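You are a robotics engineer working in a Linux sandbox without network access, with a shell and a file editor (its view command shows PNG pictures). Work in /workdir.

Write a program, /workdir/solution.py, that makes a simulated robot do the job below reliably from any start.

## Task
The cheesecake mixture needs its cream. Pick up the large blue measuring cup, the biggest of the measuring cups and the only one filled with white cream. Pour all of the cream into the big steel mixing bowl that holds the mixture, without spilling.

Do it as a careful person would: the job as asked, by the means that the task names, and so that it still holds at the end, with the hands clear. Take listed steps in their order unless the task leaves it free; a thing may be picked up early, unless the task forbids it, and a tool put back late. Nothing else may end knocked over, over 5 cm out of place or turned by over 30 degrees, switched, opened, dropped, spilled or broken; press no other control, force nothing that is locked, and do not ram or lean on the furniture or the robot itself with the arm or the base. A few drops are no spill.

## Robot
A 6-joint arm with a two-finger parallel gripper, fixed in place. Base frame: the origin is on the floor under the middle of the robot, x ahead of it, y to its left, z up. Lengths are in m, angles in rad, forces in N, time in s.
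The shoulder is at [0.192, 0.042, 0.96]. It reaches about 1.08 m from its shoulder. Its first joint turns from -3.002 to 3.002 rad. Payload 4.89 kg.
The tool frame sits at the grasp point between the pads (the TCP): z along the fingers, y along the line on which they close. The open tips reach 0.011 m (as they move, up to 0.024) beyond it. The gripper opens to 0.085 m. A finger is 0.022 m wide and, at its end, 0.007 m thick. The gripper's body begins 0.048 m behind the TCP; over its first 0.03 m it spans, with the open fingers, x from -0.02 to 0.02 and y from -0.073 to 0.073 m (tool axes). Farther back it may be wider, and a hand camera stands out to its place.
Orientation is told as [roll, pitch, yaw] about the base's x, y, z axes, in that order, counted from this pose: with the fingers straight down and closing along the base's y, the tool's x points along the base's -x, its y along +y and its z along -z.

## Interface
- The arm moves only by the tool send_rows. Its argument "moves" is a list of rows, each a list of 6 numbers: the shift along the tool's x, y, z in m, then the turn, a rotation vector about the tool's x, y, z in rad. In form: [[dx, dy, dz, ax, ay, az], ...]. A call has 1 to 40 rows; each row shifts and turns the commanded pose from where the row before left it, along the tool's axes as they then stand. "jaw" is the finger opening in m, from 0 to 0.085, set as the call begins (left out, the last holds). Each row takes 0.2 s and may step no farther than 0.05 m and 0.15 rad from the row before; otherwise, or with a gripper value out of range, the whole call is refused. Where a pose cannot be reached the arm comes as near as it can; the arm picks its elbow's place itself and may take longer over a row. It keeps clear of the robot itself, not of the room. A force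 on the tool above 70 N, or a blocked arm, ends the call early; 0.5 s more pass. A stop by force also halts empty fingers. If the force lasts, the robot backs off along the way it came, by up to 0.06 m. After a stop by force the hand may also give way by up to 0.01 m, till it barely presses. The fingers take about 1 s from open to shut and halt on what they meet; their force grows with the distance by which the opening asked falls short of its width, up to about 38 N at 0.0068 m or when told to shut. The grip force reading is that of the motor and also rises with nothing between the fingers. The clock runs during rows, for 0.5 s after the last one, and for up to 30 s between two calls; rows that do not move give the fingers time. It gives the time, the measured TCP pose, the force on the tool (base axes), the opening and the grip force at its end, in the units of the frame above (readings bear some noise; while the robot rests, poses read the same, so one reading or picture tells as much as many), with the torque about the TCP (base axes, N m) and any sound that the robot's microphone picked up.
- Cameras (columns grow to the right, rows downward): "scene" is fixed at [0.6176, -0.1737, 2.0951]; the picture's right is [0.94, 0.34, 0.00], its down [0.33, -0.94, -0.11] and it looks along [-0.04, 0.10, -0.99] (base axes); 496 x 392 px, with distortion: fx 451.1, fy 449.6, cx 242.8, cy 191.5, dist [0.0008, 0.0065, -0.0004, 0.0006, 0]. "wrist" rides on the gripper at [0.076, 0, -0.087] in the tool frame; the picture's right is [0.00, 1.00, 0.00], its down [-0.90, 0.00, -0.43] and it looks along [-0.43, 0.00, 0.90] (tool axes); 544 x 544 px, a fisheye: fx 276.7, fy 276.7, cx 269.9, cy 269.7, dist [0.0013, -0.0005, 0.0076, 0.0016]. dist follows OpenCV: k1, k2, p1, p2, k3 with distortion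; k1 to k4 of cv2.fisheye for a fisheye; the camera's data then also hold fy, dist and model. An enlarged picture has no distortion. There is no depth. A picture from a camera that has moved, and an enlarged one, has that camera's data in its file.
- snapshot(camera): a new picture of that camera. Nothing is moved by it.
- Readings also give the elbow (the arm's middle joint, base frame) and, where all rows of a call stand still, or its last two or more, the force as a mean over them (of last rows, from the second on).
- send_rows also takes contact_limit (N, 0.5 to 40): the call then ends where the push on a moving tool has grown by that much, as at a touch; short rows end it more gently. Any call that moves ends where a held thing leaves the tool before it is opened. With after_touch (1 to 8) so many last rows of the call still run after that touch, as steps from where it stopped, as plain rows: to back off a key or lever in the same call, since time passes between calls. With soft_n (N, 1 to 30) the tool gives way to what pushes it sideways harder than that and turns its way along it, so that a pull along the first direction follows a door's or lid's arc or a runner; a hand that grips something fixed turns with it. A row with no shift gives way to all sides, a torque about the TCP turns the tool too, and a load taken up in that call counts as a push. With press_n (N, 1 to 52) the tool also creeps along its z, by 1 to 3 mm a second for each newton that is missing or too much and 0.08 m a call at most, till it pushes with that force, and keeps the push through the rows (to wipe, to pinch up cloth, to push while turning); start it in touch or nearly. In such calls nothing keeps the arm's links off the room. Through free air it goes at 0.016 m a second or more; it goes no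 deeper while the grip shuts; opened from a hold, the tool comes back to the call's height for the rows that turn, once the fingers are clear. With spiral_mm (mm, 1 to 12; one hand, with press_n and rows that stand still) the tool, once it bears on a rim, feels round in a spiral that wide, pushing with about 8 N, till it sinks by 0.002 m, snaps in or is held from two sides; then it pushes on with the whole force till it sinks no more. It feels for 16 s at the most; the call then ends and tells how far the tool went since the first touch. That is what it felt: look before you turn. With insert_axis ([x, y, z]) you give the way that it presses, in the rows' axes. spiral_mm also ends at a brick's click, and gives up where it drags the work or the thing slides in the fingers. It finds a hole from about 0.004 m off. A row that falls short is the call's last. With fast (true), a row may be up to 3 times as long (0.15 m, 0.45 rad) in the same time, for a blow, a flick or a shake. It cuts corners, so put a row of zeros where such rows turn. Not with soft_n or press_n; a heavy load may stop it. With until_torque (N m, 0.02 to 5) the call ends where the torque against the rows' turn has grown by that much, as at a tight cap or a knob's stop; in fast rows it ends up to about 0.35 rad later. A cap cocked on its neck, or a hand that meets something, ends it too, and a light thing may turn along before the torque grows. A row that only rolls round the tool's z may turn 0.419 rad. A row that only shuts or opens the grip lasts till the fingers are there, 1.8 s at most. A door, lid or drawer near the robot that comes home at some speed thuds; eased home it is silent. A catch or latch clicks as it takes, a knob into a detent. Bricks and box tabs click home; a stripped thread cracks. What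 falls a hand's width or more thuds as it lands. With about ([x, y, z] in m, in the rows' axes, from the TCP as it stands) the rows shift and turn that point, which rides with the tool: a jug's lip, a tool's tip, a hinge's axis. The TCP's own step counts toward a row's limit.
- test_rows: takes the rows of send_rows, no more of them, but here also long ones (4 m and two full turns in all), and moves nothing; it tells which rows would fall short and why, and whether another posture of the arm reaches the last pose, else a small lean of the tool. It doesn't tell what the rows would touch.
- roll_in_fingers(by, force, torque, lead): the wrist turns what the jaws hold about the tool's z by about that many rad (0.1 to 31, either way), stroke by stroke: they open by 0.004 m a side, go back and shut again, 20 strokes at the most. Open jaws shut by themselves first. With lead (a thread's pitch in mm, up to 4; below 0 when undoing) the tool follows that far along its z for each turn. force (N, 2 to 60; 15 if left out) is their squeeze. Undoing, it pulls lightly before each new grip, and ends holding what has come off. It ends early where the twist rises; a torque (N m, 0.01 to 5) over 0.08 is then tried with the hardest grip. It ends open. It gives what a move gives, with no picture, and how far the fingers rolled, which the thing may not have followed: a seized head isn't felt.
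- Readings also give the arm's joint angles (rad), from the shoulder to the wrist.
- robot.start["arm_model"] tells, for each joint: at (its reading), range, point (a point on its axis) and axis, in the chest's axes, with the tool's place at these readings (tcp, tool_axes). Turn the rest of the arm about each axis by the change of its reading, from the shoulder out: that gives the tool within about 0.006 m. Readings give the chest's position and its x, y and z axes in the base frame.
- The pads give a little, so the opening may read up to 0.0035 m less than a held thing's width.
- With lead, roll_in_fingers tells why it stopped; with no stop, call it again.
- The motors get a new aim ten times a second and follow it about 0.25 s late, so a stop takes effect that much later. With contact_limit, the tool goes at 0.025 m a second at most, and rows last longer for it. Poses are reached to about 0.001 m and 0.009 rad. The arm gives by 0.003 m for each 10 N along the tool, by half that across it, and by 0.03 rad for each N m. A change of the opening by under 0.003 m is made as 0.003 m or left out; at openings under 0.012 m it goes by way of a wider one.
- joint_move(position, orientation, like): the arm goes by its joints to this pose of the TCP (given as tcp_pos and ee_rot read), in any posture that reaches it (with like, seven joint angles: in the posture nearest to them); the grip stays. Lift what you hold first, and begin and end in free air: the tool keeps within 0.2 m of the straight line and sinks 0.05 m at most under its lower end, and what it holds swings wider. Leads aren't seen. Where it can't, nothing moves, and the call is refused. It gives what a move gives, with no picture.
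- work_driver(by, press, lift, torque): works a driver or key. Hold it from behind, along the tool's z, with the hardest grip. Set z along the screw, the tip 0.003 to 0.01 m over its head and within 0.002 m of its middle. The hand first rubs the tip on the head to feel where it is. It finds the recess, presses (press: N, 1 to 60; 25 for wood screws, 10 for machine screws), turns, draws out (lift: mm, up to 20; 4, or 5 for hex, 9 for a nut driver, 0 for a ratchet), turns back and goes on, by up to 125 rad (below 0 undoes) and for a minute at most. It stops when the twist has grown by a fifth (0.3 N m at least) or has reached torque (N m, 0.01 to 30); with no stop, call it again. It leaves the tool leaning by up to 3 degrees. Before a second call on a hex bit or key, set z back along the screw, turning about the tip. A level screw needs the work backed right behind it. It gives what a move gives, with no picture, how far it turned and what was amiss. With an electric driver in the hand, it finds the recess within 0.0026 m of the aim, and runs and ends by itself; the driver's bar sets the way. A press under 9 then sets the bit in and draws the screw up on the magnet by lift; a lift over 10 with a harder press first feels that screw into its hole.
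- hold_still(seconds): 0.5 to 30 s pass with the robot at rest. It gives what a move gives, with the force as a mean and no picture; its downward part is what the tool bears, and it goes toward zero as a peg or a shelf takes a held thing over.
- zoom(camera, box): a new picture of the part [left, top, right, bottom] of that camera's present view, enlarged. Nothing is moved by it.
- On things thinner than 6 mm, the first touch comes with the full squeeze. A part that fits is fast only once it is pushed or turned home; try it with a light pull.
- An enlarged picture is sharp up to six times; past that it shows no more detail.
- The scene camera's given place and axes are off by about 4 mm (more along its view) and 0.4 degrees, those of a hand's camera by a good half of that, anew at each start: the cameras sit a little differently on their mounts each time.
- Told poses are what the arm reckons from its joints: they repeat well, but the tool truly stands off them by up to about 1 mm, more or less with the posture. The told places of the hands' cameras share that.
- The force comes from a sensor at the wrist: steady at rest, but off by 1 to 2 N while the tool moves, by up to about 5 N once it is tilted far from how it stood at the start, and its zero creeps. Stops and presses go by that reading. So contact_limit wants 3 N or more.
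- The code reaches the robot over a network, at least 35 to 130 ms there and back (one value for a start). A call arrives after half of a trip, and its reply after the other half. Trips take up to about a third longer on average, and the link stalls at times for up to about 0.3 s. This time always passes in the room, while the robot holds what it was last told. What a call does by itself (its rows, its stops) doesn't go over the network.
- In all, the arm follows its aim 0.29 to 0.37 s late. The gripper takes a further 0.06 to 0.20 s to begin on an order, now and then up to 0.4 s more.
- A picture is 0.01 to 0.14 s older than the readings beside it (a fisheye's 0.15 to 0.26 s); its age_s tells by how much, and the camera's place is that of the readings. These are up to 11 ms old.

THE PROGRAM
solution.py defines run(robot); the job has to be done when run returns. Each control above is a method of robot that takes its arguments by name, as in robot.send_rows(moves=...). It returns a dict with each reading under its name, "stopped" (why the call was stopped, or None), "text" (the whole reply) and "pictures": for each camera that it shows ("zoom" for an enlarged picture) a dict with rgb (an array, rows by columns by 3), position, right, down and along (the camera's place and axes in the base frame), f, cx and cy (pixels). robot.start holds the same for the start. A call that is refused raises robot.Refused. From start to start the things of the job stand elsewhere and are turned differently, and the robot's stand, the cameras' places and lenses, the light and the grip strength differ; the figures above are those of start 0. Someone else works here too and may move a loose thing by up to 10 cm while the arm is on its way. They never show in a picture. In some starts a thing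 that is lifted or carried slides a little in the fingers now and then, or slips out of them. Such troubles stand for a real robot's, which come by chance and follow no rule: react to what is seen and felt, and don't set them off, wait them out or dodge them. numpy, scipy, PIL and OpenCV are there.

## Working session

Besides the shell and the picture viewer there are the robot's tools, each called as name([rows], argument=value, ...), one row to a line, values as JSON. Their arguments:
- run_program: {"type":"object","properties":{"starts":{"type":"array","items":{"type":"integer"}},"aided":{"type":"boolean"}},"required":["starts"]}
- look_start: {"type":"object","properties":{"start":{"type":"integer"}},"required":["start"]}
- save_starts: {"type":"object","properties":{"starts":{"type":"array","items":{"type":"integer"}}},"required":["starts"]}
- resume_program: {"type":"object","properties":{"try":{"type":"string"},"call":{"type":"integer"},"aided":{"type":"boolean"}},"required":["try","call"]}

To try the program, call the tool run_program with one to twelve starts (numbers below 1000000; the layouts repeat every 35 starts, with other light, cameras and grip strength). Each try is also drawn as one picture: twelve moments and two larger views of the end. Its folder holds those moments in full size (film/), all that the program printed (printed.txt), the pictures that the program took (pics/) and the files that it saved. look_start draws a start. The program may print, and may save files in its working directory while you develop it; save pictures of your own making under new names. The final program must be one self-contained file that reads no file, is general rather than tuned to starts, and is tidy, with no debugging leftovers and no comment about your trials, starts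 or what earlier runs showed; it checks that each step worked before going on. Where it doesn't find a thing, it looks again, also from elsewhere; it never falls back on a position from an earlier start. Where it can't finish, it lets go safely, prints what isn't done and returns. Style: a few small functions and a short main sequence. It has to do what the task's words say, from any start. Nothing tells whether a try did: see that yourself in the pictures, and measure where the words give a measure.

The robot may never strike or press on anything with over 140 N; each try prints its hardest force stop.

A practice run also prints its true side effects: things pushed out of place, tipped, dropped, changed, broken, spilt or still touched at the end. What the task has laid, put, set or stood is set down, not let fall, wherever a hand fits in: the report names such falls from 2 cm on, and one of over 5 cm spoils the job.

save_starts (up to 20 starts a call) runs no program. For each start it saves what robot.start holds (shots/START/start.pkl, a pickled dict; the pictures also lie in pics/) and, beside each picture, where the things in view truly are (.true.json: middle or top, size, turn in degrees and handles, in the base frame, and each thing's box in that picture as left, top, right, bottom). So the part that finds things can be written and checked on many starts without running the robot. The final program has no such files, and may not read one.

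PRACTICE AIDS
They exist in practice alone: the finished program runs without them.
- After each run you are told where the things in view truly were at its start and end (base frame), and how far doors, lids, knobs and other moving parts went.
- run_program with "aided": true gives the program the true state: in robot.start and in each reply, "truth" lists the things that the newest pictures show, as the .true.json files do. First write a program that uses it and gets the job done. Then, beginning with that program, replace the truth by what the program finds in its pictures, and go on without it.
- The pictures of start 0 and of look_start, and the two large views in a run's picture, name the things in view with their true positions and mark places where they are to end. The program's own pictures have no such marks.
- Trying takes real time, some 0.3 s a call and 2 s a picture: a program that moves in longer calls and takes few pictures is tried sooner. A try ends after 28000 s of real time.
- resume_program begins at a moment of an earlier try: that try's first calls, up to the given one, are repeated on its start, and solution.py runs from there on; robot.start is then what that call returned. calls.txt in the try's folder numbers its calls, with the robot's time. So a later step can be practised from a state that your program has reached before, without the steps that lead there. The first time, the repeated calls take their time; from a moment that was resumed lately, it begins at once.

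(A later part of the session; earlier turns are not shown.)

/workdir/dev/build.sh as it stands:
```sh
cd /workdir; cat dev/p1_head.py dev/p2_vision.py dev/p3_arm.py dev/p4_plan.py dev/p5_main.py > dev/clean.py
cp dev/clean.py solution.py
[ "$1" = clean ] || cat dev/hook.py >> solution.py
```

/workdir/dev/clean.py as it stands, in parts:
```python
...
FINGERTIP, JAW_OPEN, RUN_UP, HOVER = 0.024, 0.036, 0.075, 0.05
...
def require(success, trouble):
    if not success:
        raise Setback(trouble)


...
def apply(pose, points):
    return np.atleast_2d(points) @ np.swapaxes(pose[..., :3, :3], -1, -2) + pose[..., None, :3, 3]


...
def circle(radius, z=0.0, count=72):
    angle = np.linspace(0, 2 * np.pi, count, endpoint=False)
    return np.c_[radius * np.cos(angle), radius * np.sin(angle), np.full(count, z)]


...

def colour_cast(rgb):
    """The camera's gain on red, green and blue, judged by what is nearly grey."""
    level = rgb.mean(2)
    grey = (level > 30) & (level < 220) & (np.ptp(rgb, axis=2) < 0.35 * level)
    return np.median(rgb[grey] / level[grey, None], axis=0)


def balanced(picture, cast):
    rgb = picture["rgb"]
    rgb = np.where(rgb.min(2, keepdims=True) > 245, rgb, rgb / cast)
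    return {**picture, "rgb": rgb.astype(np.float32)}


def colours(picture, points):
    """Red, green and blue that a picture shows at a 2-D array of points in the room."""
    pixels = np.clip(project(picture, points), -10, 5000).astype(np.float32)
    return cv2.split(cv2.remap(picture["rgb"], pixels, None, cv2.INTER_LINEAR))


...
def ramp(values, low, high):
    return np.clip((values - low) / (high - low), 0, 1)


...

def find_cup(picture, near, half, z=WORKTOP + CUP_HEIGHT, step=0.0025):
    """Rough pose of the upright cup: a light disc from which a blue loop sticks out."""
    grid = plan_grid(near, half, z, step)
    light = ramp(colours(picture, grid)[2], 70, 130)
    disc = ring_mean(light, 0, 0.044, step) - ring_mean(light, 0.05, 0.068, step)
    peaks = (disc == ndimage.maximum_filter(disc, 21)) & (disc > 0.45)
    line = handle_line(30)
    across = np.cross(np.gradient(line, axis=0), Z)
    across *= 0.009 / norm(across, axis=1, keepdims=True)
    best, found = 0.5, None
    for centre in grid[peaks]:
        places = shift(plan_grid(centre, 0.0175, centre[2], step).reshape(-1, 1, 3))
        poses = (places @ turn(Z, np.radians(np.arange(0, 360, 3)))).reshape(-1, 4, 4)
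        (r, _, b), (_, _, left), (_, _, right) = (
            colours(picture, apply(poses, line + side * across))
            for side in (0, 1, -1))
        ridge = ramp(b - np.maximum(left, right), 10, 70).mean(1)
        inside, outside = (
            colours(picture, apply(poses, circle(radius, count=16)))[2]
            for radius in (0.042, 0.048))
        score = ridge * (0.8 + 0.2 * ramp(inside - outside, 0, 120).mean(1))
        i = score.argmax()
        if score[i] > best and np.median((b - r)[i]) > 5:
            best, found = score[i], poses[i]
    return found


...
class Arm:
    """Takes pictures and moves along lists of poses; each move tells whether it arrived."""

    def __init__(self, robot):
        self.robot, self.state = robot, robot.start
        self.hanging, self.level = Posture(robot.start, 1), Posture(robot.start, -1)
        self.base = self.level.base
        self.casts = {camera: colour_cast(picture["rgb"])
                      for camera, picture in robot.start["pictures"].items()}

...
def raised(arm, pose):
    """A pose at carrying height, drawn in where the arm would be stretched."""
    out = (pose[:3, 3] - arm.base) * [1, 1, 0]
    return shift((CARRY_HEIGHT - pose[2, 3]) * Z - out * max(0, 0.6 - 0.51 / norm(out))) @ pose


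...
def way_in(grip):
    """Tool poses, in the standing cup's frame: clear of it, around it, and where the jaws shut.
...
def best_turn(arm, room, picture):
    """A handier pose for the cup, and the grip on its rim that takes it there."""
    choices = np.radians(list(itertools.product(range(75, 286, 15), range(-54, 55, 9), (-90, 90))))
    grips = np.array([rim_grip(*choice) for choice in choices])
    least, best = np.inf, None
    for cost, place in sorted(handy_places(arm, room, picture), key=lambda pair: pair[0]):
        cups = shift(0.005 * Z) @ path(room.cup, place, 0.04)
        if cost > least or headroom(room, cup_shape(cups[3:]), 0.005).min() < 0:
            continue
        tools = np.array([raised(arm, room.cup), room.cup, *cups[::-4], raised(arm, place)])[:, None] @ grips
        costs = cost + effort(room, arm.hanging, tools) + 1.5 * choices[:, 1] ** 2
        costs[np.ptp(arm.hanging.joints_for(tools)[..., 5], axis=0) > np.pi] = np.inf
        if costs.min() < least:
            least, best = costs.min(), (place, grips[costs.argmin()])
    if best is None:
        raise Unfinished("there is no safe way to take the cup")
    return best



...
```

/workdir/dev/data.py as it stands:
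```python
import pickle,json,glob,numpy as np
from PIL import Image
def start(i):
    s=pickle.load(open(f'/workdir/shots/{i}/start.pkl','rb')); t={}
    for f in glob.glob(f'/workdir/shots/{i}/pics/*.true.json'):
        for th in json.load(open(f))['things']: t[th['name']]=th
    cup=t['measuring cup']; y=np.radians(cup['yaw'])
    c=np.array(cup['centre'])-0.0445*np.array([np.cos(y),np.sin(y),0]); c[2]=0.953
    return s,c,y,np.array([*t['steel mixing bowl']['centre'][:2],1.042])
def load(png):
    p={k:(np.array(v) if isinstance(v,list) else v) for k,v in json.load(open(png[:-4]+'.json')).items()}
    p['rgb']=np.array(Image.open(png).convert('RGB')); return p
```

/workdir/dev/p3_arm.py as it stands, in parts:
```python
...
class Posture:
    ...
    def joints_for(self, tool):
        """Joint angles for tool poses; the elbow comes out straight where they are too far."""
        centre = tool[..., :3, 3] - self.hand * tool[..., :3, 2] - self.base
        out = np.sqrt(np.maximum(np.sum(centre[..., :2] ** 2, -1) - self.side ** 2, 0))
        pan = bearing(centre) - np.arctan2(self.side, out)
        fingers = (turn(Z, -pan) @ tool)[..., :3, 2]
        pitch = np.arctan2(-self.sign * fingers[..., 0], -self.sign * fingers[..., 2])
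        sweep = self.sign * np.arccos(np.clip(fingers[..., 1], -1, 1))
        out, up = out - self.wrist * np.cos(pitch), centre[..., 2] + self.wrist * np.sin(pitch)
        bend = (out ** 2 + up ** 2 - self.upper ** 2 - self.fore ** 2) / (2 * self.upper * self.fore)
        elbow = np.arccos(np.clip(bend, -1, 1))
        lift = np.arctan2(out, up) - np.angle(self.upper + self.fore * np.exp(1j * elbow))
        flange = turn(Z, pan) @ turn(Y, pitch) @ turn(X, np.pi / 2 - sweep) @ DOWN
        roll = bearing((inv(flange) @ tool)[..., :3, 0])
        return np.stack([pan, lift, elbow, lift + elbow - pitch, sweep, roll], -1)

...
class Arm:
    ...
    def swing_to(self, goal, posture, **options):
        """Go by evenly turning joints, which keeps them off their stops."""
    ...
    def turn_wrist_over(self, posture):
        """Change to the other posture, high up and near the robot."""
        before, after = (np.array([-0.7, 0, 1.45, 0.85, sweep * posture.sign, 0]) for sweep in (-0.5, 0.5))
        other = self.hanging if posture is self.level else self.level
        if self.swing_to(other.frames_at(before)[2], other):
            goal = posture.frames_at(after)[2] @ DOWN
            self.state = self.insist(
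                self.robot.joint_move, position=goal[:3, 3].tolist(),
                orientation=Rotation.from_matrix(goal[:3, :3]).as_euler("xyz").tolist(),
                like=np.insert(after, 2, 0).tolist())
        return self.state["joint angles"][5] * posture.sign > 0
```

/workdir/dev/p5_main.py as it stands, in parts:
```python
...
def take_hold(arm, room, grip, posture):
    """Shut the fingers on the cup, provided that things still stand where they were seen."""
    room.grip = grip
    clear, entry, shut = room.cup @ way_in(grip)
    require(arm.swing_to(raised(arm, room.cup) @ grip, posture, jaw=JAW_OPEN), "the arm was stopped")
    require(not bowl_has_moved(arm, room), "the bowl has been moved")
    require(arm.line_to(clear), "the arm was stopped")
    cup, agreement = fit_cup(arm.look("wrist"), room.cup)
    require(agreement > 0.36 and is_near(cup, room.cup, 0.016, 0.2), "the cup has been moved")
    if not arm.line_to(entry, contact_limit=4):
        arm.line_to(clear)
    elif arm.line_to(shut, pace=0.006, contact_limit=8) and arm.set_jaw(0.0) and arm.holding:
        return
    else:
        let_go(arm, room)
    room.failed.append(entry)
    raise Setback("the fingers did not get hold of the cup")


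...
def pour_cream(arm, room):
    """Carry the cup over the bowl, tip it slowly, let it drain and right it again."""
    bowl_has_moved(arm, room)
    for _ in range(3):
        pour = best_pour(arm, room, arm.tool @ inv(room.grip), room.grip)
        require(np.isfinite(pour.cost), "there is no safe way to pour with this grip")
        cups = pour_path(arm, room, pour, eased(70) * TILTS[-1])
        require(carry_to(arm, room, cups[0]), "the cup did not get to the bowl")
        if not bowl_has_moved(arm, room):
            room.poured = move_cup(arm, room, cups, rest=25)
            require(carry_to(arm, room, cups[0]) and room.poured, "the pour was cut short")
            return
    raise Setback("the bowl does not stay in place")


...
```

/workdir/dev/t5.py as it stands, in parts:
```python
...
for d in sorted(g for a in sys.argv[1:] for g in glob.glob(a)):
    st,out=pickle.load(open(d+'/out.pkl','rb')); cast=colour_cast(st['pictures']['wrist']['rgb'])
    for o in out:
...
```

View /workdir/dev/cmp_a.png

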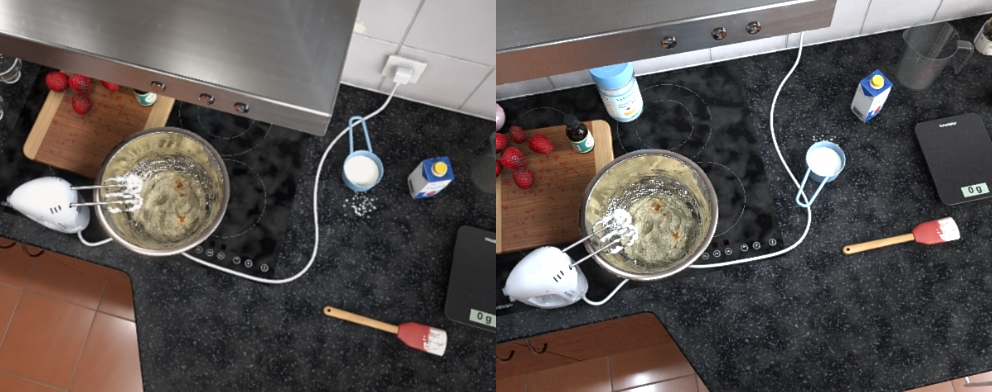

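```bash
cd /workdir && cat > dev/t9.py <<'E'
import pickle,sys,glob,numpy as np
src=open('dev/clean.py').read().replace("        if score[i] > best and","        DBG.append((round(float(score[i]),2),round(float(np.median((b-r)[i])),1),poses[i][:2,3].round(3).tolist()))\n        if score[i] > best and")
G={'DBG':[]};exec(src,G)
for d in sorted(g for a in sys.argv[1:] for g in glob.glob(a)):
    try: st,out=pickle.load(open(d+'/out.pkl','rb'))
    except Exception as e: continue
    cast=G['colour_cast'](st['pictures']['scene']['rgb'])
    o=out[1]; p=G['balanced'](o['picture'],cast); G['DBG'].clear()
    r=G['find_cup'](p,np.array([0.85,0,0.9]),0.8)
    print(d,r is not None,sorted(G['DBG'],reverse=True)[:3])
E
python3 dev/t9.py 'runs/019*' 'runs/018*' 'runs/017*' 'runs/016*'
```

```text
runs/016_start22 True [(0.97, 52.7, [0.877, -0.178]), (0.4, 7.3, [1.042, -0.158]), (0.39, -1.1, [0.76, 0.43])]
runs/016_start3 True [(0.93, 26.5, [0.802, -0.298]), (0.3, 2.5, [1.205, -0.32]), (0.23, 6.2, [0.972, -0.385])]
runs/016_start31 True [(0.84, 14.7, [0.867, -0.275]), (0.36, -13.2, [0.672, 0.32]), (0.24, -2.7, [0.715, 0.392])]
runs/016_start5 True [(0.96, 43.8, [0.862, -0.193]), (0.39, 6.2, [1.167, -0.328]), (0.38, -5.0, [0.75, 0.425])]
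runs/017_start16 True [(0.89, 42.5, [0.937, 0.015]), (0.39, -9.8, [0.617, 0.657]), (0.3, -0.4, [0.655, 0.742])]
runs/017_start2 True [(0.97, 9.7, [0.782, -0.218]), (0.38, -0.2, [0.69, 0.372]), (0.24, 2.5, [0.715, 0.482])]
runs/017_start25 True [(0.88, 41.4, [1.025, -0.223]), (0.41, -1.2, [0.745, 0.455]), (0.15, 3.7, [1.26, -0.118])]
runs/017_start28 True [(0.88, 45.8, [1.02, -0.29]), (0.36, -11.1, [0.735, 0.295]), (0.29, -0.4, [0.772, 0.367])]
runs/017_start29 True [(0.93, 53.9, [1.04, -0.218]), (0.28, 2.9, [1.257, -0.313]), (0.26, -0.2, [0.745, 0.477])]
runs/017_start30 True [(0.92, 45.4, [0.802, -0.428]), (0.39, 28.2, [0.977, -0.413]), (0.17, -3.2, [0.347, 0.322])]
runs/017_start4 True [(0.64, 50.7, [0.957, -0.183]), (0.4, -12.6, [0.752, 0.402]), (0.29, -5.2, [0.76, 0.457])]
runs/017_start8 True [(0.86, 19.1, [0.83, -0.203]), (0.35, -19.5, [0.682, 0.385]), (0.29, -2.7, [0.72, 0.457])]
runs/018_start105 True [(0.86, 41.2, [0.815, -0.268]), (0.44, -7.5, [0.787, 0.362]), (0.38, -5.5, [0.765, 0.367])]
runs/018_start106 True [(0.91, 30.1, [0.982, -0.245]), (0.34, -14.0, [0.732, 0.407]), (0.3, -2.3, [0.77, 0.48])]
runs/018_start111 True [(0.94, 59.1, [0.82, -0.403]), (0.38, -5.8, [0.735, 0.337]), (0.23, 3.3, [0.735, 0.392])]
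runs/018_start112 True [(0.96, 42.6, [0.915, -0.318]), (0.44, -9.3, [0.752, 0.375]), (0.35, -9.1, [1.182, 0.315])]
runs/018_start114 True [(0.92, 54.4, [0.832, -0.37]), (0.22, -2.2, [1.155, 0.647]), (0.18, 3.4, [1.025, -0.385])]
runs/018_start115 True [(0.88, 25.9, [0.857, -0.243]), (0.41, -4.0, [0.707, 0.39]), (0.27, 1.0, [1.242, -0.28])]
runs/018_start116 True [(0.84, 53.7, [0.917, -0.155]), (0.38, -10.5, [0.66, 0.502]), (0.3, 2.0, [1.157, -0.218])]
runs/018_start117 True [(0.8, 45.0, [0.925, -0.145]), (0.33, -6.0, [0.65, 0.447]), (0.27, -3.1, [0.667, 0.542])]
runs/018_start118 True [(0.93, 48.0, [0.925, -0.175]), (0.4, -0.1, [1.237, -0.225]), (0.37, -16.8, [0.737, 0.422])]
runs/018_start119 True [(0.97, 36.9, [0.872, -0.363]), (0.26, 1.4, [0.757, 0.442]), (0.16, 5.8, [0.217, 0.052])]
runs/018_start120 True [(0.88, 41.9, [0.962, -0.165]), (0.35, -12.1, [0.682, 0.42]), (0.26, 0.0, [0.72, 0.492])]
runs/018_start122 False [(0.84, 4.0, [0.852, -0.245]), (0.35, -12.7, [0.685, 0.362]), (0.28, -4.2, [0.725, 0.425])]
runs/019_start105 True [(0.86, 41.1, [0.815, -0.268]), (0.44, -7.7, [0.787, 0.362]), (0.38, -5.5, [0.765, 0.367])]
runs/019_start106 True [(0.91, 30.1, [0.982, -0.245]), (0.34, -14.0, [0.732, 0.407]), (0.3, -2.3, [0.77, 0.48])]
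runs/019_start111 True [(0.94, 59.0, [0.82, -0.403]), (0.38, -5.8, [0.735, 0.337]), (0.23, 3.5, [0.735, 0.392])]
runs/019_start112 True [(0.96, 42.6, [0.915, -0.318]), (0.44, -9.3, [0.752, 0.375]), (0.35, -9.1, [1.182, 0.315])]
runs/019_start114 True [(0.92, 54.4, [0.832, -0.37]), (0.22, -2.2, [1.155, 0.647]), (0.18, 3.4, [1.025, -0.385])]
runs/019_start115 True [(0.88, 25.9, [0.857, -0.243]), (0.41, -4.0, [0.707, 0.39]), (0.27, 1.0, [1.242, -0.28])]
runs/019_start116 True [(0.84, 53.7, [0.917, -0.155]), (0.38, -10.2, [0.66, 0.502]), (0.3, 2.0, [1.157, -0.218])]
runs/019_start117 True [(0.8, 45.0, [0.925, -0.145]), (0.33, -6.0, [0.65, 0.447]), (0.27, -3.1, [0.667, 0.542])]
runs/019_start118 True [(0.93, 48.0, [0.925, -0.175]), (0.4, -0.1, [1.237, -0.225]), (0.37, -16.8, [0.737, 0.422])]
runs/019_start119 True [(0.97, 36.9, [0.872, -0.363]), (0.26, 1.4, [0.757, 0.442]), (0.16, 5.6, [0.217, 0.052])]
runs/019_start120 True [(0.88, 41.9, [0.962, -0.165]), (0.35, -12.1, [0.682, 0.42]), (0.26, 0.0, [0.72, 0.492])]
runs/019_start122 False [(0.84, 4.0, [0.852, -0.245]), (0.35, -12.7, [0.685, 0.362]), (0.28, -4.2, [0.725, 0.425])]
```

```bash
cd /workdir && cp dev/clean.py dev/clean_prev.py && python3 - <<'E'
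import re
def sub(f,a,b):
    s=open(f).read(); assert s.count(a)==1,(f,a,s.count(a)); open(f,'w').write(s.replace(a,b))
sub('dev/p2_vision.py','''        (r, _, b), (_, _, left), (_, _, right) = (
            colours(picture, apply(poses, line + side * across))
            for side in (0, 1, -1))
        ridge = ramp(b - np.maximum(left, right), 10, 70).mean(1)
        inside, outside = (
            colours(picture, apply(poses, circle(radius, count=16)))[2]
            for radius in (0.042, 0.048))
        score = ridge * (0.8 + 0.2 * ramp(inside - outside, 0, 120).mean(1))
        i = score.argmax()
        if score[i] > best and np.median((b - r)[i]) > 5:
            best, found = score[i], poses[i]
''','''        (r, _, b), (_, _, left), (_, _, right) = (
            colours(picture, apply(poses, line + side * across)) for side in (0, 1, -1))
        inside, outside = (colours(picture, apply(poses, circle(radius, count=16)))[2]
                           for radius in (0.042, 0.048))
        ridge = ramp(b - np.maximum(left, right), 10, 70).mean(1)
        edge = ramp(inside - outside, 0, 120).mean(1)
        blue = ramp(np.median(b - r, axis=1), 0, 10)
        score = ridge * (0.8 + 0.2 * edge) * (0.7 + 0.3 * blue)
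        if score.max() > best:
            best, found = score.max(), poses[score.argmax()]
''')
sub('dev/p3_arm.py','''        bend = (out ** 2 + up ** 2 - self.upper ** 2 - self.fore ** 2) / (2 * self.upper * self.fore)
        elbow = np.arccos(np.clip(bend, -1, 1))
''','''        stretch = out ** 2 + up ** 2 - self.upper ** 2 - self.fore ** 2
        elbow = np.arccos(np.clip(stretch / (2 * self.upper * self.fore), -1, 1))
''')
sub('dev/p3_arm.py','''        before, after = (np.array([-0.7, 0, 1.45, 0.85, sweep * posture.sign, 0]) for sweep in (-0.5, 0.5))
''','''        before, after = (np.array([-0.7, 0, 1.45, 0.85, sweep * posture.sign, 0])
                         for sweep in (-0.5, 0.5))
''')
sub('dev/p4_plan.py','''        tools = np.array([raised(arm, room.cup), room.cup, *cups[::-4], raised(arm, place)])[:, None] @ grips
''','''        stages = np.array([raised(arm, room.cup), room.cup, *cups[::-4], raised(arm, place)])
        tools = stages[:, None] @ grips
''')
sub('dev/p5_main.py','''    clear, entry, shut = room.cup @ way_in(grip)
    require(arm.swing_to(raised(arm, room.cup) @ grip, posture, jaw=JAW_OPEN), "the arm was stopped")
''','''    above = raised(arm, room.cup) @ grip
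    clear, entry, shut = room.cup @ way_in(grip)
    require(arm.swing_to(above, posture, jaw=JAW_OPEN), "the arm was stopped")
''')
sub('dev/p5_main.py','cups, rest=25)','cups, rest=25, per_call=12)')
E
sh dev/build.sh && cat > dev/t10.py <<'E'
import pickle,sys,glob,numpy as np
from multiprocessing import Pool
A={};exec(open('dev/clean_prev.py').read(),A)
B={};exec(open('dev/clean.py').read(),B)
def one(d):
    st,out=pickle.load(open(d+'/out.pkl','rb')); res=[]
    for o in out:
        t=o['truth'].get('measuring cup')
        if not t: continue
        c=np.array(t['centre']); held=c[2]>0.95
        if held and o['camera']=='wrist': continue
        if o['camera']=='wrist' and o['state']['tcp_pos'][2]<1.05: continue
        p=A['balanced'](o['picture'],A['colour_cast'](st['pictures'][o['camera']]['rgb']))
        r=[]
        for G in (A,B):
            f=G['find_cup'](p,c,0.16,c[2]+0.0255) if held else G['find_cup'](p,np.array([0.88,0,0.9]),0.8)
            if f is None: r.append('-')
            else:
                e=np.linalg.norm((G['apply'](f,np.array([0.0445,0,-0.0255]))[0]-c)[:2]); ye=abs((np.degrees(G['bearing'](f[:3,0]))-t['yaw']+180)%360-180)
                r.append('ok' if e<0.025 and ye<12 else 'WRONG(%.0f,%.0f)'%(e*1e3,ye))
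        res.append((d,o['n'],o['camera'],held,*r))
    return res
if __name__=='__main__':
    R=sum(Pool(4).map(one,sorted(g for a in sys.argv[1:] for g in glob.glob(a))),[])
    from collections import Counter
    print(Counter((r[2],r[3],r[4][:5],r[5][:5]) for r in R))
    for r in R:
        if r[4]!=r[5] or 'W' in r[5]: print(r)
E
nproc; time python3 dev/t10.py 'runs/019*' 'runs/017*' 'runs/016*'
```

```text
2
Counter({('scene', np.True_, 'ok', 'ok'): 67, ('scene', np.False_, 'ok', 'ok'): 65, ('wrist', np.False_, 'ok', 'ok'): 60, ('scene', np.True_, '-', '-'): 16, ('scene', np.False_, '-', '-'): 10, ('scene', np.False_, '-', 'ok'): 2, ('scene', np.True_, '-', 'ok'): 1})
('runs/017_start2', 26, 'scene', np.True_, '-', 'ok')
('runs/019_start122', 2, 'scene', np.False_, '-', 'ok')
('runs/019_start122', 3, 'scene', np.False_, '-', 'ok')
real	5m38.665s
user	9m44.603s
sys	1m14.457s
```

```bash
cd /workdir && sh dev/build.sh clean && awk 'length>100' solution.py; python3 -m pyflakes solution.py 2>&1 | head; time python3 dev/dry.py 0 1 25 2>&1 | tail -12; tail -5 solution.py
```

```text
python3.13: No module named pyflakes
0 calls 46 t 173 grasps 2 overs 2  off 0.00  slack 0.129@17 ['The cream is in the bowl and the cup stands on the worktop.'] cpu 3
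1 calls 32 t 125 grasps 1 overs 2  off 0.00  slack 0.129@2 carton 0.024@9 ['The cream is in the bowl and the cup stands on the worktop.'] cpu 2
25 calls 45 t 169 grasps 2 overs 2  off 0.16  slack 0.129@43 carton 0.025@9 ['The cream is in the bowl and the cup stands on the worktop.'] cpu 5
        empty_cup(arm, survey(arm))
        print("The cream is in the bowl and the cup stands on the worktop.")
        arm.swing_to(home, arm.hanging)
    except (Unfinished, robot.Refused) as trouble:
        print(f"Not finished: {trouble}.")
real	0m7.134s
user	0m9.813s
sys	0m0.576s
```

run_program(starts=[158,159,160,161,163,164,166,167,171,172,173,174])

```text
start 158: the program ran to its end; ended at 177 s after 60 calls; force stops 0; side effects: none; picture: runs/020_start158/film.png
truly, at the start (base frame, m): measuring cup middle [0.882, -0.306, 0.928], turned -42.0 degrees; steel mixing bowl middle [0.873, 0.154, 0.973], turned -90.0 degrees
truly, at the end (base frame, m): measuring cup middle [0.844, -0.312, 0.928], turned -98.0 degrees; steel mixing bowl middle [0.873, 0.154, 0.973], turned -90.0 degrees
truly, parts that move: hob power key slides from 0 (shut) to 2 (open) mm: -0 at the start, -0 to -0 on the way, -0 at the end; hob plus key slides from 0 (shut) to 2 (open) mm: -0 at the start, -0 to -0 on the way, -0 at the end; hob minus key slides from 0 (shut) to 2 (open) mm: -0 at the start, -0 to -0 on the way, -0 at the end; back right ring key slides from 0 (shut) to 2 (open) mm: -0 at the start, -0 to -0 on the way, -0 at the end; front right ring key slides from 0 (shut) to 2 (open) mm: -0 at the start, -0 to -0 on the way, -0 at the end; back left ring key slides from 0 (shut) to 2 (open) mm: -0 at the start, -0 to -0 on the way, -0 at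 the end; kitchen scale tare button slides from 0 (shut) to 2 (open) mm: -0 at the start, -0 to -0 on the way, -0 at the end; top baking drawer slides from 0 (shut) to 380 (open) mm: 0 at the start, 0 to 0 on the way, 0 at the end
The cream is in the bowl and the cup stands on the worktop.

start 159: the program ran to its end; ended at 183 s after 58 calls; force stops 0; side effects: none; picture: runs/020_start159/film.png
truly, at the start (base frame, m): measuring cup middle [0.878, -0.289, 0.928], turned -14.0 degrees; steel mixing bowl middle [0.823, 0.154, 0.973], turned -90.0 degrees; cooker hood light button middle [0.767, 0.05, 1.63], slid to -0.0 (shut 0.0, open 0.002); cooker hood low fan button middle [0.767, 0.0, 1.63], slid to -0.0 (shut 0.0, open 0.002); cooker hood high fan button middle [0.767, -0.035, 1.63], slid to -0.0 (shut 0.0, open 0.002)
truly, at the end (base frame, m): measuring cup middle [0.853, -0.243, 0.928], turned 61.0 degrees; steel mixing bowl middle [0.823, 0.154, 0.973], turned -90.0 degrees; beater middle [0.756, 0.259, 1.057], turned 19.0 degrees; back left ring key middle [0.744, 0.059, 0.903], slid to -0.0 (shut 0.0, open 0.002); front right ring key middle [0.744, 0.033, 0.903], slid to -0.0 (shut 0.0, open 0.002); front left ring key middle [0.744, 0.085, 0.903], slid to -0.0 (shut 0.0, open 0.002); back right ring key middle [0.744, 0.007, 0.903], slid to -0.0 (shut 0.0, open 0.002); hob minus key middle [0.744, -0.03, 0.903], slid to -0.0 (shut 0.0, open 0.002); hob plus key middle [0.744, -0.058, 0.903], slid to -0.0 (shut 0.0, open 0.002); beater middle [0.79, 0.271, 1.057], turned 19.0 degrees; hob power key middle [0.744, -0.095, 0.903], slid to -0.0 (shut 0.0, open 0.002)
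truly, parts that move: cooker hood light button slides from 0 (shut) to 2 (open) mm: -0 at the start, -0 to -0 on the way, -0 at the end; cooker hood low fan button slides from 0 (shut) to 2 (open) mm: -0 at the start, -0 to -0 on the way, -0 at the end; cooker hood high fan button slides from 0 (shut) to 2 (open) mm: -0 at the start, -0 to -0 on the way, -0 at the end; back left ring key slides from 0 (shut) to 2 (open) mm: -0 at the start, -0 to -0 on the way, -0 at the end; front right ring key slides from 0 (shut) to 2 (open) mm: -0 at the start, -0 to -0 on the way, -0 at the end; front left ring key slides from 0 (shut) to 2 (open) mm: -0 at the start, -0 to -0 on the way, -0 at the end; back right ring key slides from 0 (shut) to 2 (open) mm: -0 at the start, -0 to -0 on the way, -0 at the end; hob minus key slides from 0 (shut) to 2 (open) mm: -0 at the start, -0 to -0 on the way, -0 at the end
The cream is in the bowl and the cup stands on the worktop.

start 160: the program ran to its end; ended at 181 s after 58 calls; force stops 0; side effects: none; picture: runs/020_start160/film.png
truly, at the start (base frame, m): measuring cup middle [1.001, -0.285, 0.928], turned 4.0 degrees; steel mixing bowl middle [0.773, 0.154, 0.973], turned -90.0 degrees
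truly, at the end (base frame, m): measuring cup middle [0.82, -0.281, 0.928], turned 60.0 degrees; steel mixing bowl middle [0.773, 0.154, 0.973], turned -90.0 degrees; hob power key middle [0.694, -0.095, 0.903], slid to -0.0 (shut 0.0, open 0.002); hob plus key middle [0.694, -0.058, 0.903], slid to -0.0 (shut 0.0, open 0.002); hob minus key middle [0.694, -0.03, 0.903], slid to -0.0 (shut 0.0, open 0.002); back right ring key middle [0.694, 0.007, 0.903], slid to -0.0 (shut 0.0, open 0.002); front right ring key middle [0.694, 0.033, 0.903], slid to -0.0 (shut 0.0, open 0.002); back left ring key middle [0.694, 0.059, 0.903], slid to -0.0 (shut 0.0, open 0.002); front left ring key middle [0.694, 0.085, 0.903], slid to -0.0 (shut 0.0, open 0.002)
truly, parts that move: hob power key slides from 0 (shut) to 2 (open) mm: -0 at the start, -0 to -0 on the way, -0 at the end; hob plus key slides from 0 (shut) to 2 (open) mm: -0 at the start, -0 to -0 on the way, -0 at the end; hob minus key slides from 0 (shut) to 2 (open) mm: -0 at the start, -0 to -0 on the way, -0 at the end; back right ring key slides from 0 (shut) to 2 (open) mm: -0 at the start, -0 to -0 on the way, -0 at the end; front right ring key slides from 0 (shut) to 2 (open) mm: -0 at the start, -0 to -0 on the way, -0 at the end; back left ring key slides from 0 (shut) to 2 (open) mm: -0 at the start, -0 to -0 on the way, -0 at the end; front left ring key slides from 0 (shut) to 2 (open) mm: -0 at the start, -0 to -0 on the way, -0 at the end; cooker hood low fan button slides from 0 (shut) to 2 (open) mm: -0 at the start, -0 to -0 on the way, -0 at the end
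The cream is in the bowl and the cup stands on the worktop.

start 161: the program ran to its end; ended at 136 s after 42 calls; force stops 0; side effects: none; picture: runs/020_start161/film.png
truly, at the start (base frame, m): measuring cup middle [0.888, -0.335, 0.928], turned 177.0 degrees; steel mixing bowl middle [0.822, 0.154, 0.973], turned -90.0 degrees
truly, at the end (base frame, m): measuring cup middle [0.891, -0.344, 0.928], turned -175.0 degrees; steel mixing bowl middle [0.822, 0.154, 0.973], turned -90.0 degrees; beater middle [0.756, 0.259, 1.057], turned 19.0 degrees; back left ring key middle [0.744, 0.059, 0.903], slid to -0.0 (shut 0.0, open 0.002); front left ring key middle [0.744, 0.085, 0.903], slid to -0.0 (shut 0.0, open 0.002); front right ring key middle [0.744, 0.033, 0.903], slid to -0.0 (shut 0.0, open 0.002); back right ring key middle [0.744, 0.007, 0.903], slid to -0.0 (shut 0.0, open 0.002)
truly, parts that move: back left ring key slides from 0 (shut) to 2 (open) mm: -0 at the start, -0 to -0 on the way, -0 at the end; front left ring key slides from 0 (shut) to 2 (open) mm: -0 at the start, -0 to -0 on the way, -0 at the end; front right ring key slides from 0 (shut) to 2 (open) mm: -0 at the start, -0 to -0 on the way, -0 at the end; back right ring key slides from 0 (shut) to 2 (open) mm: -0 at the start, -0 to -0 on the way, -0 at the end; cooker hood low fan button slides from 0 (shut) to 2 (open) mm: -0 at the start, -0 to -0 on the way, -0 at the end; cooker hood high fan button slides from 0 (shut) to 2 (open) mm: -0 at the start, -0 to -0 on the way, -0 at the end; hob minus key slides from 0 (shut) to 2 (open) mm: -0 at the start, -0 to -0 on the way, -0 at the end; hob plus key slides from 0 (shut) to 2 (open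) mm: -0 at the start, -0 to -0 on the way, -0 at the end
The cream is in the bowl and the cup stands on the worktop.

start 163: the program ran to its end; ended at 180 s after 58 calls; force stops 0; side effects: none; picture: runs/020_start163/film.png
truly, at the start (base frame, m): measuring cup middle [0.949, -0.234, 0.928], turned 7.0 degrees; steel mixing bowl middle [0.872, 0.154, 0.973], turned -90.0 degrees
truly, at the end (base frame, m): measuring cup middle [0.864, -0.208, 0.928], turned 81.0 degrees; steel mixing bowl middle [0.872, 0.154, 0.973], turned -90.0 degrees
truly, parts that move: hob power key slides from 0 (shut) to 2 (open) mm: -0 at the start, -0 to -0 on the way, -0 at the end; hob plus key slides from 0 (shut) to 2 (open) mm: -0 at the start, -0 to -0 on the way, -0 at the end; hob minus key slides from 0 (shut) to 2 (open) mm: -0 at the start, -0 to -0 on the way, -0 at the end; back right ring key slides from 0 (shut) to 2 (open) mm: -0 at the start, -0 to -0 on the way, -0 at the end; front right ring key slides from 0 (shut) to 2 (open) mm: -0 at the start, -0 to -0 on the way, -0 at the end; back left ring key slides from 0 (shut) to 2 (open) mm: -0 at the start, -0 to -0 on the way, -0 at the end; top baking drawer slides from 0 (shut) to 380 (open) mm: 0 at the start, 0 to 0 on the way, 0 at the end; front left ring key slides from 0 (shut) to 2 (open) mm: -0 at the start, -0 to -0 on the way, -0 at the end
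The cream is in the bowl and the cup stands on the worktop.

start 164: the program ran to its end; ended at 146 s after 42 calls; force stops 0; side effects: none; picture: runs/020_start164/film.png
truly, at the start (base frame, m): measuring cup middle [0.907, -0.174, 0.928], turned 150.0 degrees; steel mixing bowl middle [0.773, 0.204, 0.973], turned -90.0 degrees
truly, at the end (base frame, m): measuring cup middle [0.919, -0.171, 0.928], turned 142.0 degrees; steel mixing bowl middle [0.773, 0.204, 0.973], turned -90.0 degrees; beater eject button middle [0.663, 0.485, 1.062], slid to -0.0 (shut 0.0, open 0.005); beater middle [0.706, 0.309, 1.057], turned 19.0 degrees; hand mixer middle [0.683, 0.428, 1.002], turned -71.0 degrees; mixer speed switch middle [0.661, 0.491, 1.014], slid to -0.0 (shut 0.0, open 0.021); beater middle [0.74, 0.321, 1.057], turned 19.0 degrees
truly, parts that move: beater eject button slides from 0 (shut) to 5 (open) mm: -0 at the start, -0 to -0 on the way, -0 at the end; mixer speed switch slides from 0 (shut) to 21 (open) mm: -0 at the start, -0 to -0 on the way, -0 at the end; cooker hood high fan button slides from 0 (shut) to 2 (open) mm: -0 at the start, -0 to -0 on the way, -0 at the end; cooker hood low fan button slides from 0 (shut) to 2 (open) mm: -0 at the start, -0 to -0 on the way, -0 at the end; cooker hood light button slides from 0 (shut) to 2 (open) mm: -0 at the start, -0 to -0 on the way, -0 at the end; hob plus key slides from 0 (shut) to 2 (open) mm: -0 at the start, -0 to -0 on the way, -0 at the end; hob minus key slides from 0 (shut) to 2 (open) mm: -0 at the start, -0 to -0 on the way, -0 at the end; hob power key slides from 0 (shut) to 2 (open) mm: -0 at the start, -0 to -0 on the way, -0 at the end
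The cream is in the bowl and the cup stands on the worktop.

start 166: the program ran to its end; ended at 136 s after 42 calls; force stops 0; side effects: none; picture: runs/020_start166/film.png
truly, at the start (base frame, m): measuring cup middle [0.852, -0.156, 0.928], turned 93.0 degrees; steel mixing bowl middle [0.823, 0.204, 0.973], turned -90.0 degrees
truly, at the end (base frame, m): measuring cup middle [0.859, -0.157, 0.928], turned 87.0 degrees; steel mixing bowl middle [0.823, 0.204, 0.973], turned -90.0 degrees; hob power key middle [0.744, -0.045, 0.903], slid to -0.0 (shut 0.0, open 0.002); hob plus key middle [0.744, -0.008, 0.903], slid to -0.0 (shut 0.0, open 0.002); hob minus key middle [0.744, 0.02, 0.903], slid to -0.0 (shut 0.0, open 0.002); back right ring key middle [0.744, 0.057, 0.903], slid to -0.0 (shut 0.0, open 0.002); front right ring key middle [0.744, 0.083, 0.903], slid to -0.0 (shut 0.0, open 0.002); back left ring key middle [0.744, 0.109, 0.903], slid to -0.0 (shut 0.0, open 0.002); front left ring key middle [0.744, 0.135, 0.903], slid to -0.0 (shut 0.0, open 0.002)
truly, parts that move: hob power key slides from 0 (shut) to 2 (open) mm: -0 at the start, -0 to -0 on the way, -0 at the end; hob plus key slides from 0 (shut) to 2 (open) mm: -0 at the start, -0 to -0 on the way, -0 at the end; hob minus key slides from 0 (shut) to 2 (open) mm: -0 at the start, -0 to -0 on the way, -0 at the end; back right ring key slides from 0 (shut) to 2 (open) mm: -0 at the start, -0 to -0 on the way, -0 at the end; front right ring key slides from 0 (shut) to 2 (open) mm: -0 at the start, -0 to -0 on the way, -0 at the end; cooker hood high fan button slides from 0 (shut) to 2 (open) mm: -0 at the start, -0 to -0 on the way, -0 at the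 end; cooker hood low fan button slides from 0 (shut) to 2 (open) mm: -0 at the start, -0 to -0 on the way, -0 at the end; cooker hood light button slides from 0 (shut) to 2 (open) mm: -0 at the start, -0 to -0 on the way, -0 at the end
The cream is in the bowl and the cup stands on the worktop.

start 167: the program ran to its end; ended at 134 s after 42 calls; force stops 0; side effects: none; picture: runs/020_start167/film.png
truly, at the start (base frame, m): measuring cup middle [0.845, -0.277, 0.928], turned -162.0 degrees; steel mixing bowl middle [0.823, 0.154, 0.973], turned -90.0 degrees
truly, at the end (base frame, m): measuring cup middle [0.846, -0.284, 0.928], turned -156.0 degrees; steel mixing bowl middle [0.823, 0.154, 0.973], turned -90.0 degrees; front right ring key middle [0.744, 0.033, 0.903], slid to -0.0 (shut 0.0, open 0.002); back right ring key middle [0.744, 0.007, 0.903], slid to -0.0 (shut 0.0, open 0.002); back left ring key middle [0.744, 0.059, 0.903], slid to -0.0 (shut 0.0, open 0.002); hob minus key middle [0.744, -0.03, 0.903], slid to -0.0 (shut 0.0, open 0.002); front left ring key middle [0.744, 0.085, 0.903], slid to -0.0 (shut 0.0, open 0.002); beater middle [0.756, 0.259, 1.057], turned 19.0 degrees; hob plus key middle [0.744, -0.058, 0.903], slid to -0.0 (shut 0.0, open 0.002)
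truly, parts that move: front right ring key slides from 0 (shut) to 2 (open) mm: -0 at the start, -0 to -0 on the way, -0 at the end; back right ring key slides from 0 (shut) to 2 (open) mm: -0 at the start, -0 to -0 on the way, -0 at the end; back left ring key slides from 0 (shut) to 2 (open) mm: -0 at the start, -0 to -0 on the way, -0 at the end; hob minus key slides from 0 (shut) to 2 (open) mm: -0 at the start, -0 to -0 on the way, -0 at the end; front left ring key slides from 0 (shut) to 2 (open) mm: -0 at the start, -0 to -0 on the way, -0 at the end; hob plus key slides from 0 (shut) to 2 (open) mm: -0 at the start, -0 to -0 on the way, -0 at the end; cooker hood low fan button slides from 0 (shut) to 2 (open) mm: -0 at the start, -0 to -0 on the way, -0 at the end; cooker hood high fan button slides from 0 (shut) to 2 (open) mm: -0 at the start, -0 to -0 on the way, -0 at the end
The cream is in the bowl and the cup stands on the worktop.

start 171: the program ran to its end; ended at 159 s after 49 calls; force stops 0; side effects: none; picture: runs/020_start171/film.png
truly, at the start (base frame, m): measuring cup middle [0.828, -0.27, 0.928], turned 163.0 degrees; steel mixing bowl middle [0.773, 0.104, 0.973], turned -90.0 degrees
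truly, at the end (base frame, m): measuring cup middle [0.838, -0.272, 0.928], turned 161.0 degrees; steel mixing bowl middle [0.773, 0.104, 0.973], turned -90.0 degrees; hob power key middle [0.694, -0.145, 0.903], slid to -0.0 (shut 0.0, open 0.002); hob plus key middle [0.694, -0.108, 0.903], slid to -0.0 (shut 0.0, open 0.002); hob minus key middle [0.694, -0.08, 0.903], slid to -0.0 (shut 0.0, open 0.002); back right ring key middle [0.694, -0.043, 0.903], slid to -0.0 (shut 0.0, open 0.002); front right ring key middle [0.694, -0.017, 0.903], slid to -0.0 (shut 0.0, open 0.002)
truly, parts that move: hob power key slides from 0 (shut) to 2 (open) mm: -0 at the start, -0 to -0 on the way, -0 at the end; hob plus key slides from 0 (shut) to 2 (open) mm: -0 at the start, -0 to -0 on the way, -0 at the end; hob minus key slides from 0 (shut) to 2 (open) mm: -0 at the start, -0 to -0 on the way, -0 at the end; back right ring key slides from 0 (shut) to 2 (open) mm: -0 at the start, -0 to -0 on the way, -0 at the end; front right ring key slides from 0 (shut) to 2 (open) mm: -0 at the start, -0 to -0 on the way, -0 at the end; back left ring key slides from 0 (shut) to 2 (open) mm: -0 at the start, -0 to -0 on the way, -0 at the end; cooker hood light button slides from 0 (shut) to 2 (open) mm: -0 at the start, -0 to -0 on the way, -0 at the end; cooker hood low fan button slides from 0 (shut) to 2 (open) mm: -0 at the start, -0 to -0 on the way, -0 at the end
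Trying again: the cup has been moved.
The cream is in the bowl and the cup stands on the worktop.

start 172: the program ran to its end; ended at 134 s after 42 calls; force stops 0; side effects: none; picture: runs/020_start172/film.png
truly, at the start (base frame, m): measuring cup middle [0.888, -0.264, 0.928], turned 57.0 degrees; steel mixing bowl middle [0.823, 0.154, 0.973], turned -90.0 degrees; beater middle [0.756, 0.259, 1.057], turned 19.0 degrees
truly, at the end (base frame, m): measuring cup middle [0.892, -0.268, 0.928], turned 53.0 degrees; steel mixing bowl middle [0.823, 0.154, 0.973], turned -90.0 degrees; beater middle [0.756, 0.259, 1.057], turned 19.0 degrees; hand mixer middle [0.733, 0.378, 1.002], turned -71.0 degrees; beater middle [0.79, 0.271, 1.057], turned 19.0 degrees; front left ring key middle [0.744, 0.085, 0.903], slid to -0.0 (shut 0.0, open 0.002)
truly, parts that move: front left ring key slides from 0 (shut) to 2 (open) mm: -0 at the start, -0 to -0 on the way, -0 at the end; cooker hood low fan button slides from 0 (shut) to 2 (open) mm: -0 at the start, -0 to -0 on the way, -0 at the end; cooker hood high fan button slides from 0 (shut) to 2 (open) mm: -0 at the start, -0 to -0 on the way, -0 at the end; cooker hood light button slides from 0 (shut) to 2 (open) mm: -0 at the start, -0 to -0 on the way, -0 at the end; back right ring key slides from 0 (shut) to 2 (open) mm: -0 at the start, -0 to -0 on the way, -0 at the end; front right ring key slides from 0 (shut) to 2 (open) mm: -0 at the start, -0 to -0 on the way, -0 at the end; hob minus key slides from 0 (shut) to 2 (open) mm: -0 at the start, -0 to -0 on the way, -0 at the end; back left ring key slides from 0 (shut) to 2 (open) mm: -0 at the start, -0 to -0 on the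 way, -0 at the end
The cream is in the bowl and the cup stands on the worktop.

start 173: the program ran to its end; ended at 180 s after 58 calls; force stops 0; side effects: none; picture: runs/020_start173/film.png
truly, at the start (base frame, m): measuring cup middle [0.832, -0.472, 0.928], turned 4.0 degrees; steel mixing bowl middle [0.823, 0.104, 0.973], turned -90.0 degrees
truly, at the end (base frame, m): measuring cup middle [0.815, -0.45, 0.928], turned 41.0 degrees; steel mixing bowl middle [0.823, 0.104, 0.973], turned -90.0 degrees
truly, parts that move: kitchen scale tare button slides from 0 (shut) to 2 (open) mm: -0 at the start, -0 to -0 on the way, -0 at the end; hob power key slides from 0 (shut) to 2 (open) mm: -0 at the start, -0 to -0 on the way, -0 at the end; hob plus key slides from 0 (shut) to 2 (open) mm: -0 at the start, -0 to -0 on the way, -0 at the end; dial turns from 0 (shut) to 355 (open) degrees: 0 at the start, 0 to 0 on the way, 0 at the end; hob minus key slides from 0 (shut) to 2 (open) mm: -0 at the start, -0 to -0 on the way, -0 at the end; top baking drawer slides from 0 (shut) to 380 (open) mm: 0 at the start, 0 to 0 on the way, 0 at the end; back right ring key slides from 0 (shut) to 2 (open) mm: -0 at the start, -0 to -0 on the way, -0 at the end; cooker hood light button slides from 0 (shut) to 2 (open) mm: -0 at the start, -0 to -0 on the way, -0 at the end
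The cream is in the bowl and the cup stands on the worktop.

start 174: the program ran to its end; ended at 139 s after 42 calls; force stops 0; side effects: none; picture: runs/020_start174/film.png
truly, at the start (base frame, m): measuring cup middle [0.875, -0.383, 0.928], turned 174.0 degrees; steel mixing bowl middle [0.873, 0.154, 0.973], turned -90.0 degrees
truly, at the end (base frame, m): measuring cup middle [0.868, -0.396, 0.928], turned 173.0 degrees; steel mixing bowl middle [0.873, 0.154, 0.973], turned -90.0 degrees
truly, parts that move: cooker hood low fan button slides from 0 (shut) to 2 (open) mm: -0 at the start, -0 to -0 on the way, -0 at the end; cooker hood high fan button slides from 0 (shut) to 2 (open) mm: -0 at the start, -0 to -0 on the way, -0 at the end; cooker hood light button slides from 0 (shut) to 2 (open) mm: -0 at the start, -0 to -0 on the way, -0 at the end; back right ring key slides from 0 (shut) to 2 (open) mm: -0 at the start, -0 to -0 on the way, -0 at the end; front right ring key slides from 0 (shut) to 2 (open) mm: -0 at the start, -0 to -0 on the way, -0 at the end; hob minus key slides from 0 (shut) to 2 (open) mm: -0 at the start, -0 to -0 on the way, -0 at the end; back left ring key slides from 0 (shut) to 2 (open) mm: -0 at the start, -0 to -0 on the way, -0 at the end; hob plus key slides from 0 (shut) to 2 (open) mm: -0 at the start, -0 to -0 on the way, -0 at the end
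The cream is in the bowl and the cup stands on the worktop.
```

```bash
cd /workdir && cat > dev/ends.py <<'E'
import sys,glob
from PIL import Image, ImageDraw
ds=sorted(g for a in sys.argv[2:] for g in glob.glob(a)); W=270
im=Image.new('RGB',(W*6,W*((len(ds)+2)//3)))
for i,d in enumerate(ds):
    ws=sorted(glob.glob(d+'/pics/*_wrist.png'))
    for j,f in enumerate((ws[1],ws[-1])):
        t=Image.open(f).crop((112,112,432,432)).resize((W,W)); ImageDraw.Draw(t).text((4,4),d.split('start')[1]+(' end' if j else ' first'),fill='yellow')
        im.paste(t,((i%3*2+j)*W,i//3*W))
im.save(sys.argv[1])
E
python3 dev/ends.py dev/ends_020.png 'runs/020*'; ls runs/020_start171/pics/*.png; cat runs/020_start171/calls.txt | head -24; cat runs/020_start171/pics/000_wrist.json
```

```text
runs/020_start171/pics/000_scene.png
runs/020_start171/pics/000_wrist.png
runs/020_start171/pics/002_scene.png
runs/020_start171/pics/003_scene.png
runs/020_start171/pics/009_wrist.png
runs/020_start171/pics/012_scene.png
runs/020_start171/pics/014_wrist.png
runs/020_start171/pics/019_wrist.png
runs/020_start171/pics/022_scene.png
runs/020_start171/pics/024_wrist.png
runs/020_start171/pics/033_scene.png
runs/020_start171/pics/034_scene.png
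runs/020_start171/pics/037_scene.png
runs/020_start171/pics/054_scene.png
runs/020_start171/pics/065_wrist.png
1 3.2 s send_rows
2 3.3 s snapshot
3 3.7 s snapshot
4 10.9 s send_rows
5 12.9 s joint_move
6 19.1 s send_rows
7 19.2 s snapshot
8 26.8 s send_rows
9 26.9 s snapshot
10 30.3 s send_rows
11 30.4 s snapshot
12 33.8 s send_rows
13 40.3 s send_rows
14 40.4 s snapshot
15 48.0 s send_rows
16 48.1 s snapshot
17 51.5 s send_rows
18 51.6 s snapshot
19 55.9 s send_rows
20 59.4 s send_rows
21 61.0 s send_rows
22 63.9 s send_rows
23 68.0 s send_rows
24 68.1 s snapshot
{"position": [0.2832, -0.1452, 1.408], "right": [0.0005, 1.0, 0.0007], "down": [0.9026, -0.0007, 0.4304], "along": [0.4304, 0.0003, -0.9026], "f": 276.7, "cx": 269.9, "cy": 269.7, "fy": 276.7, "dist": [0.0013, -0.0005, 0.0076, 0.0016], "model": "fisheye", "age_s": 0.17}
```

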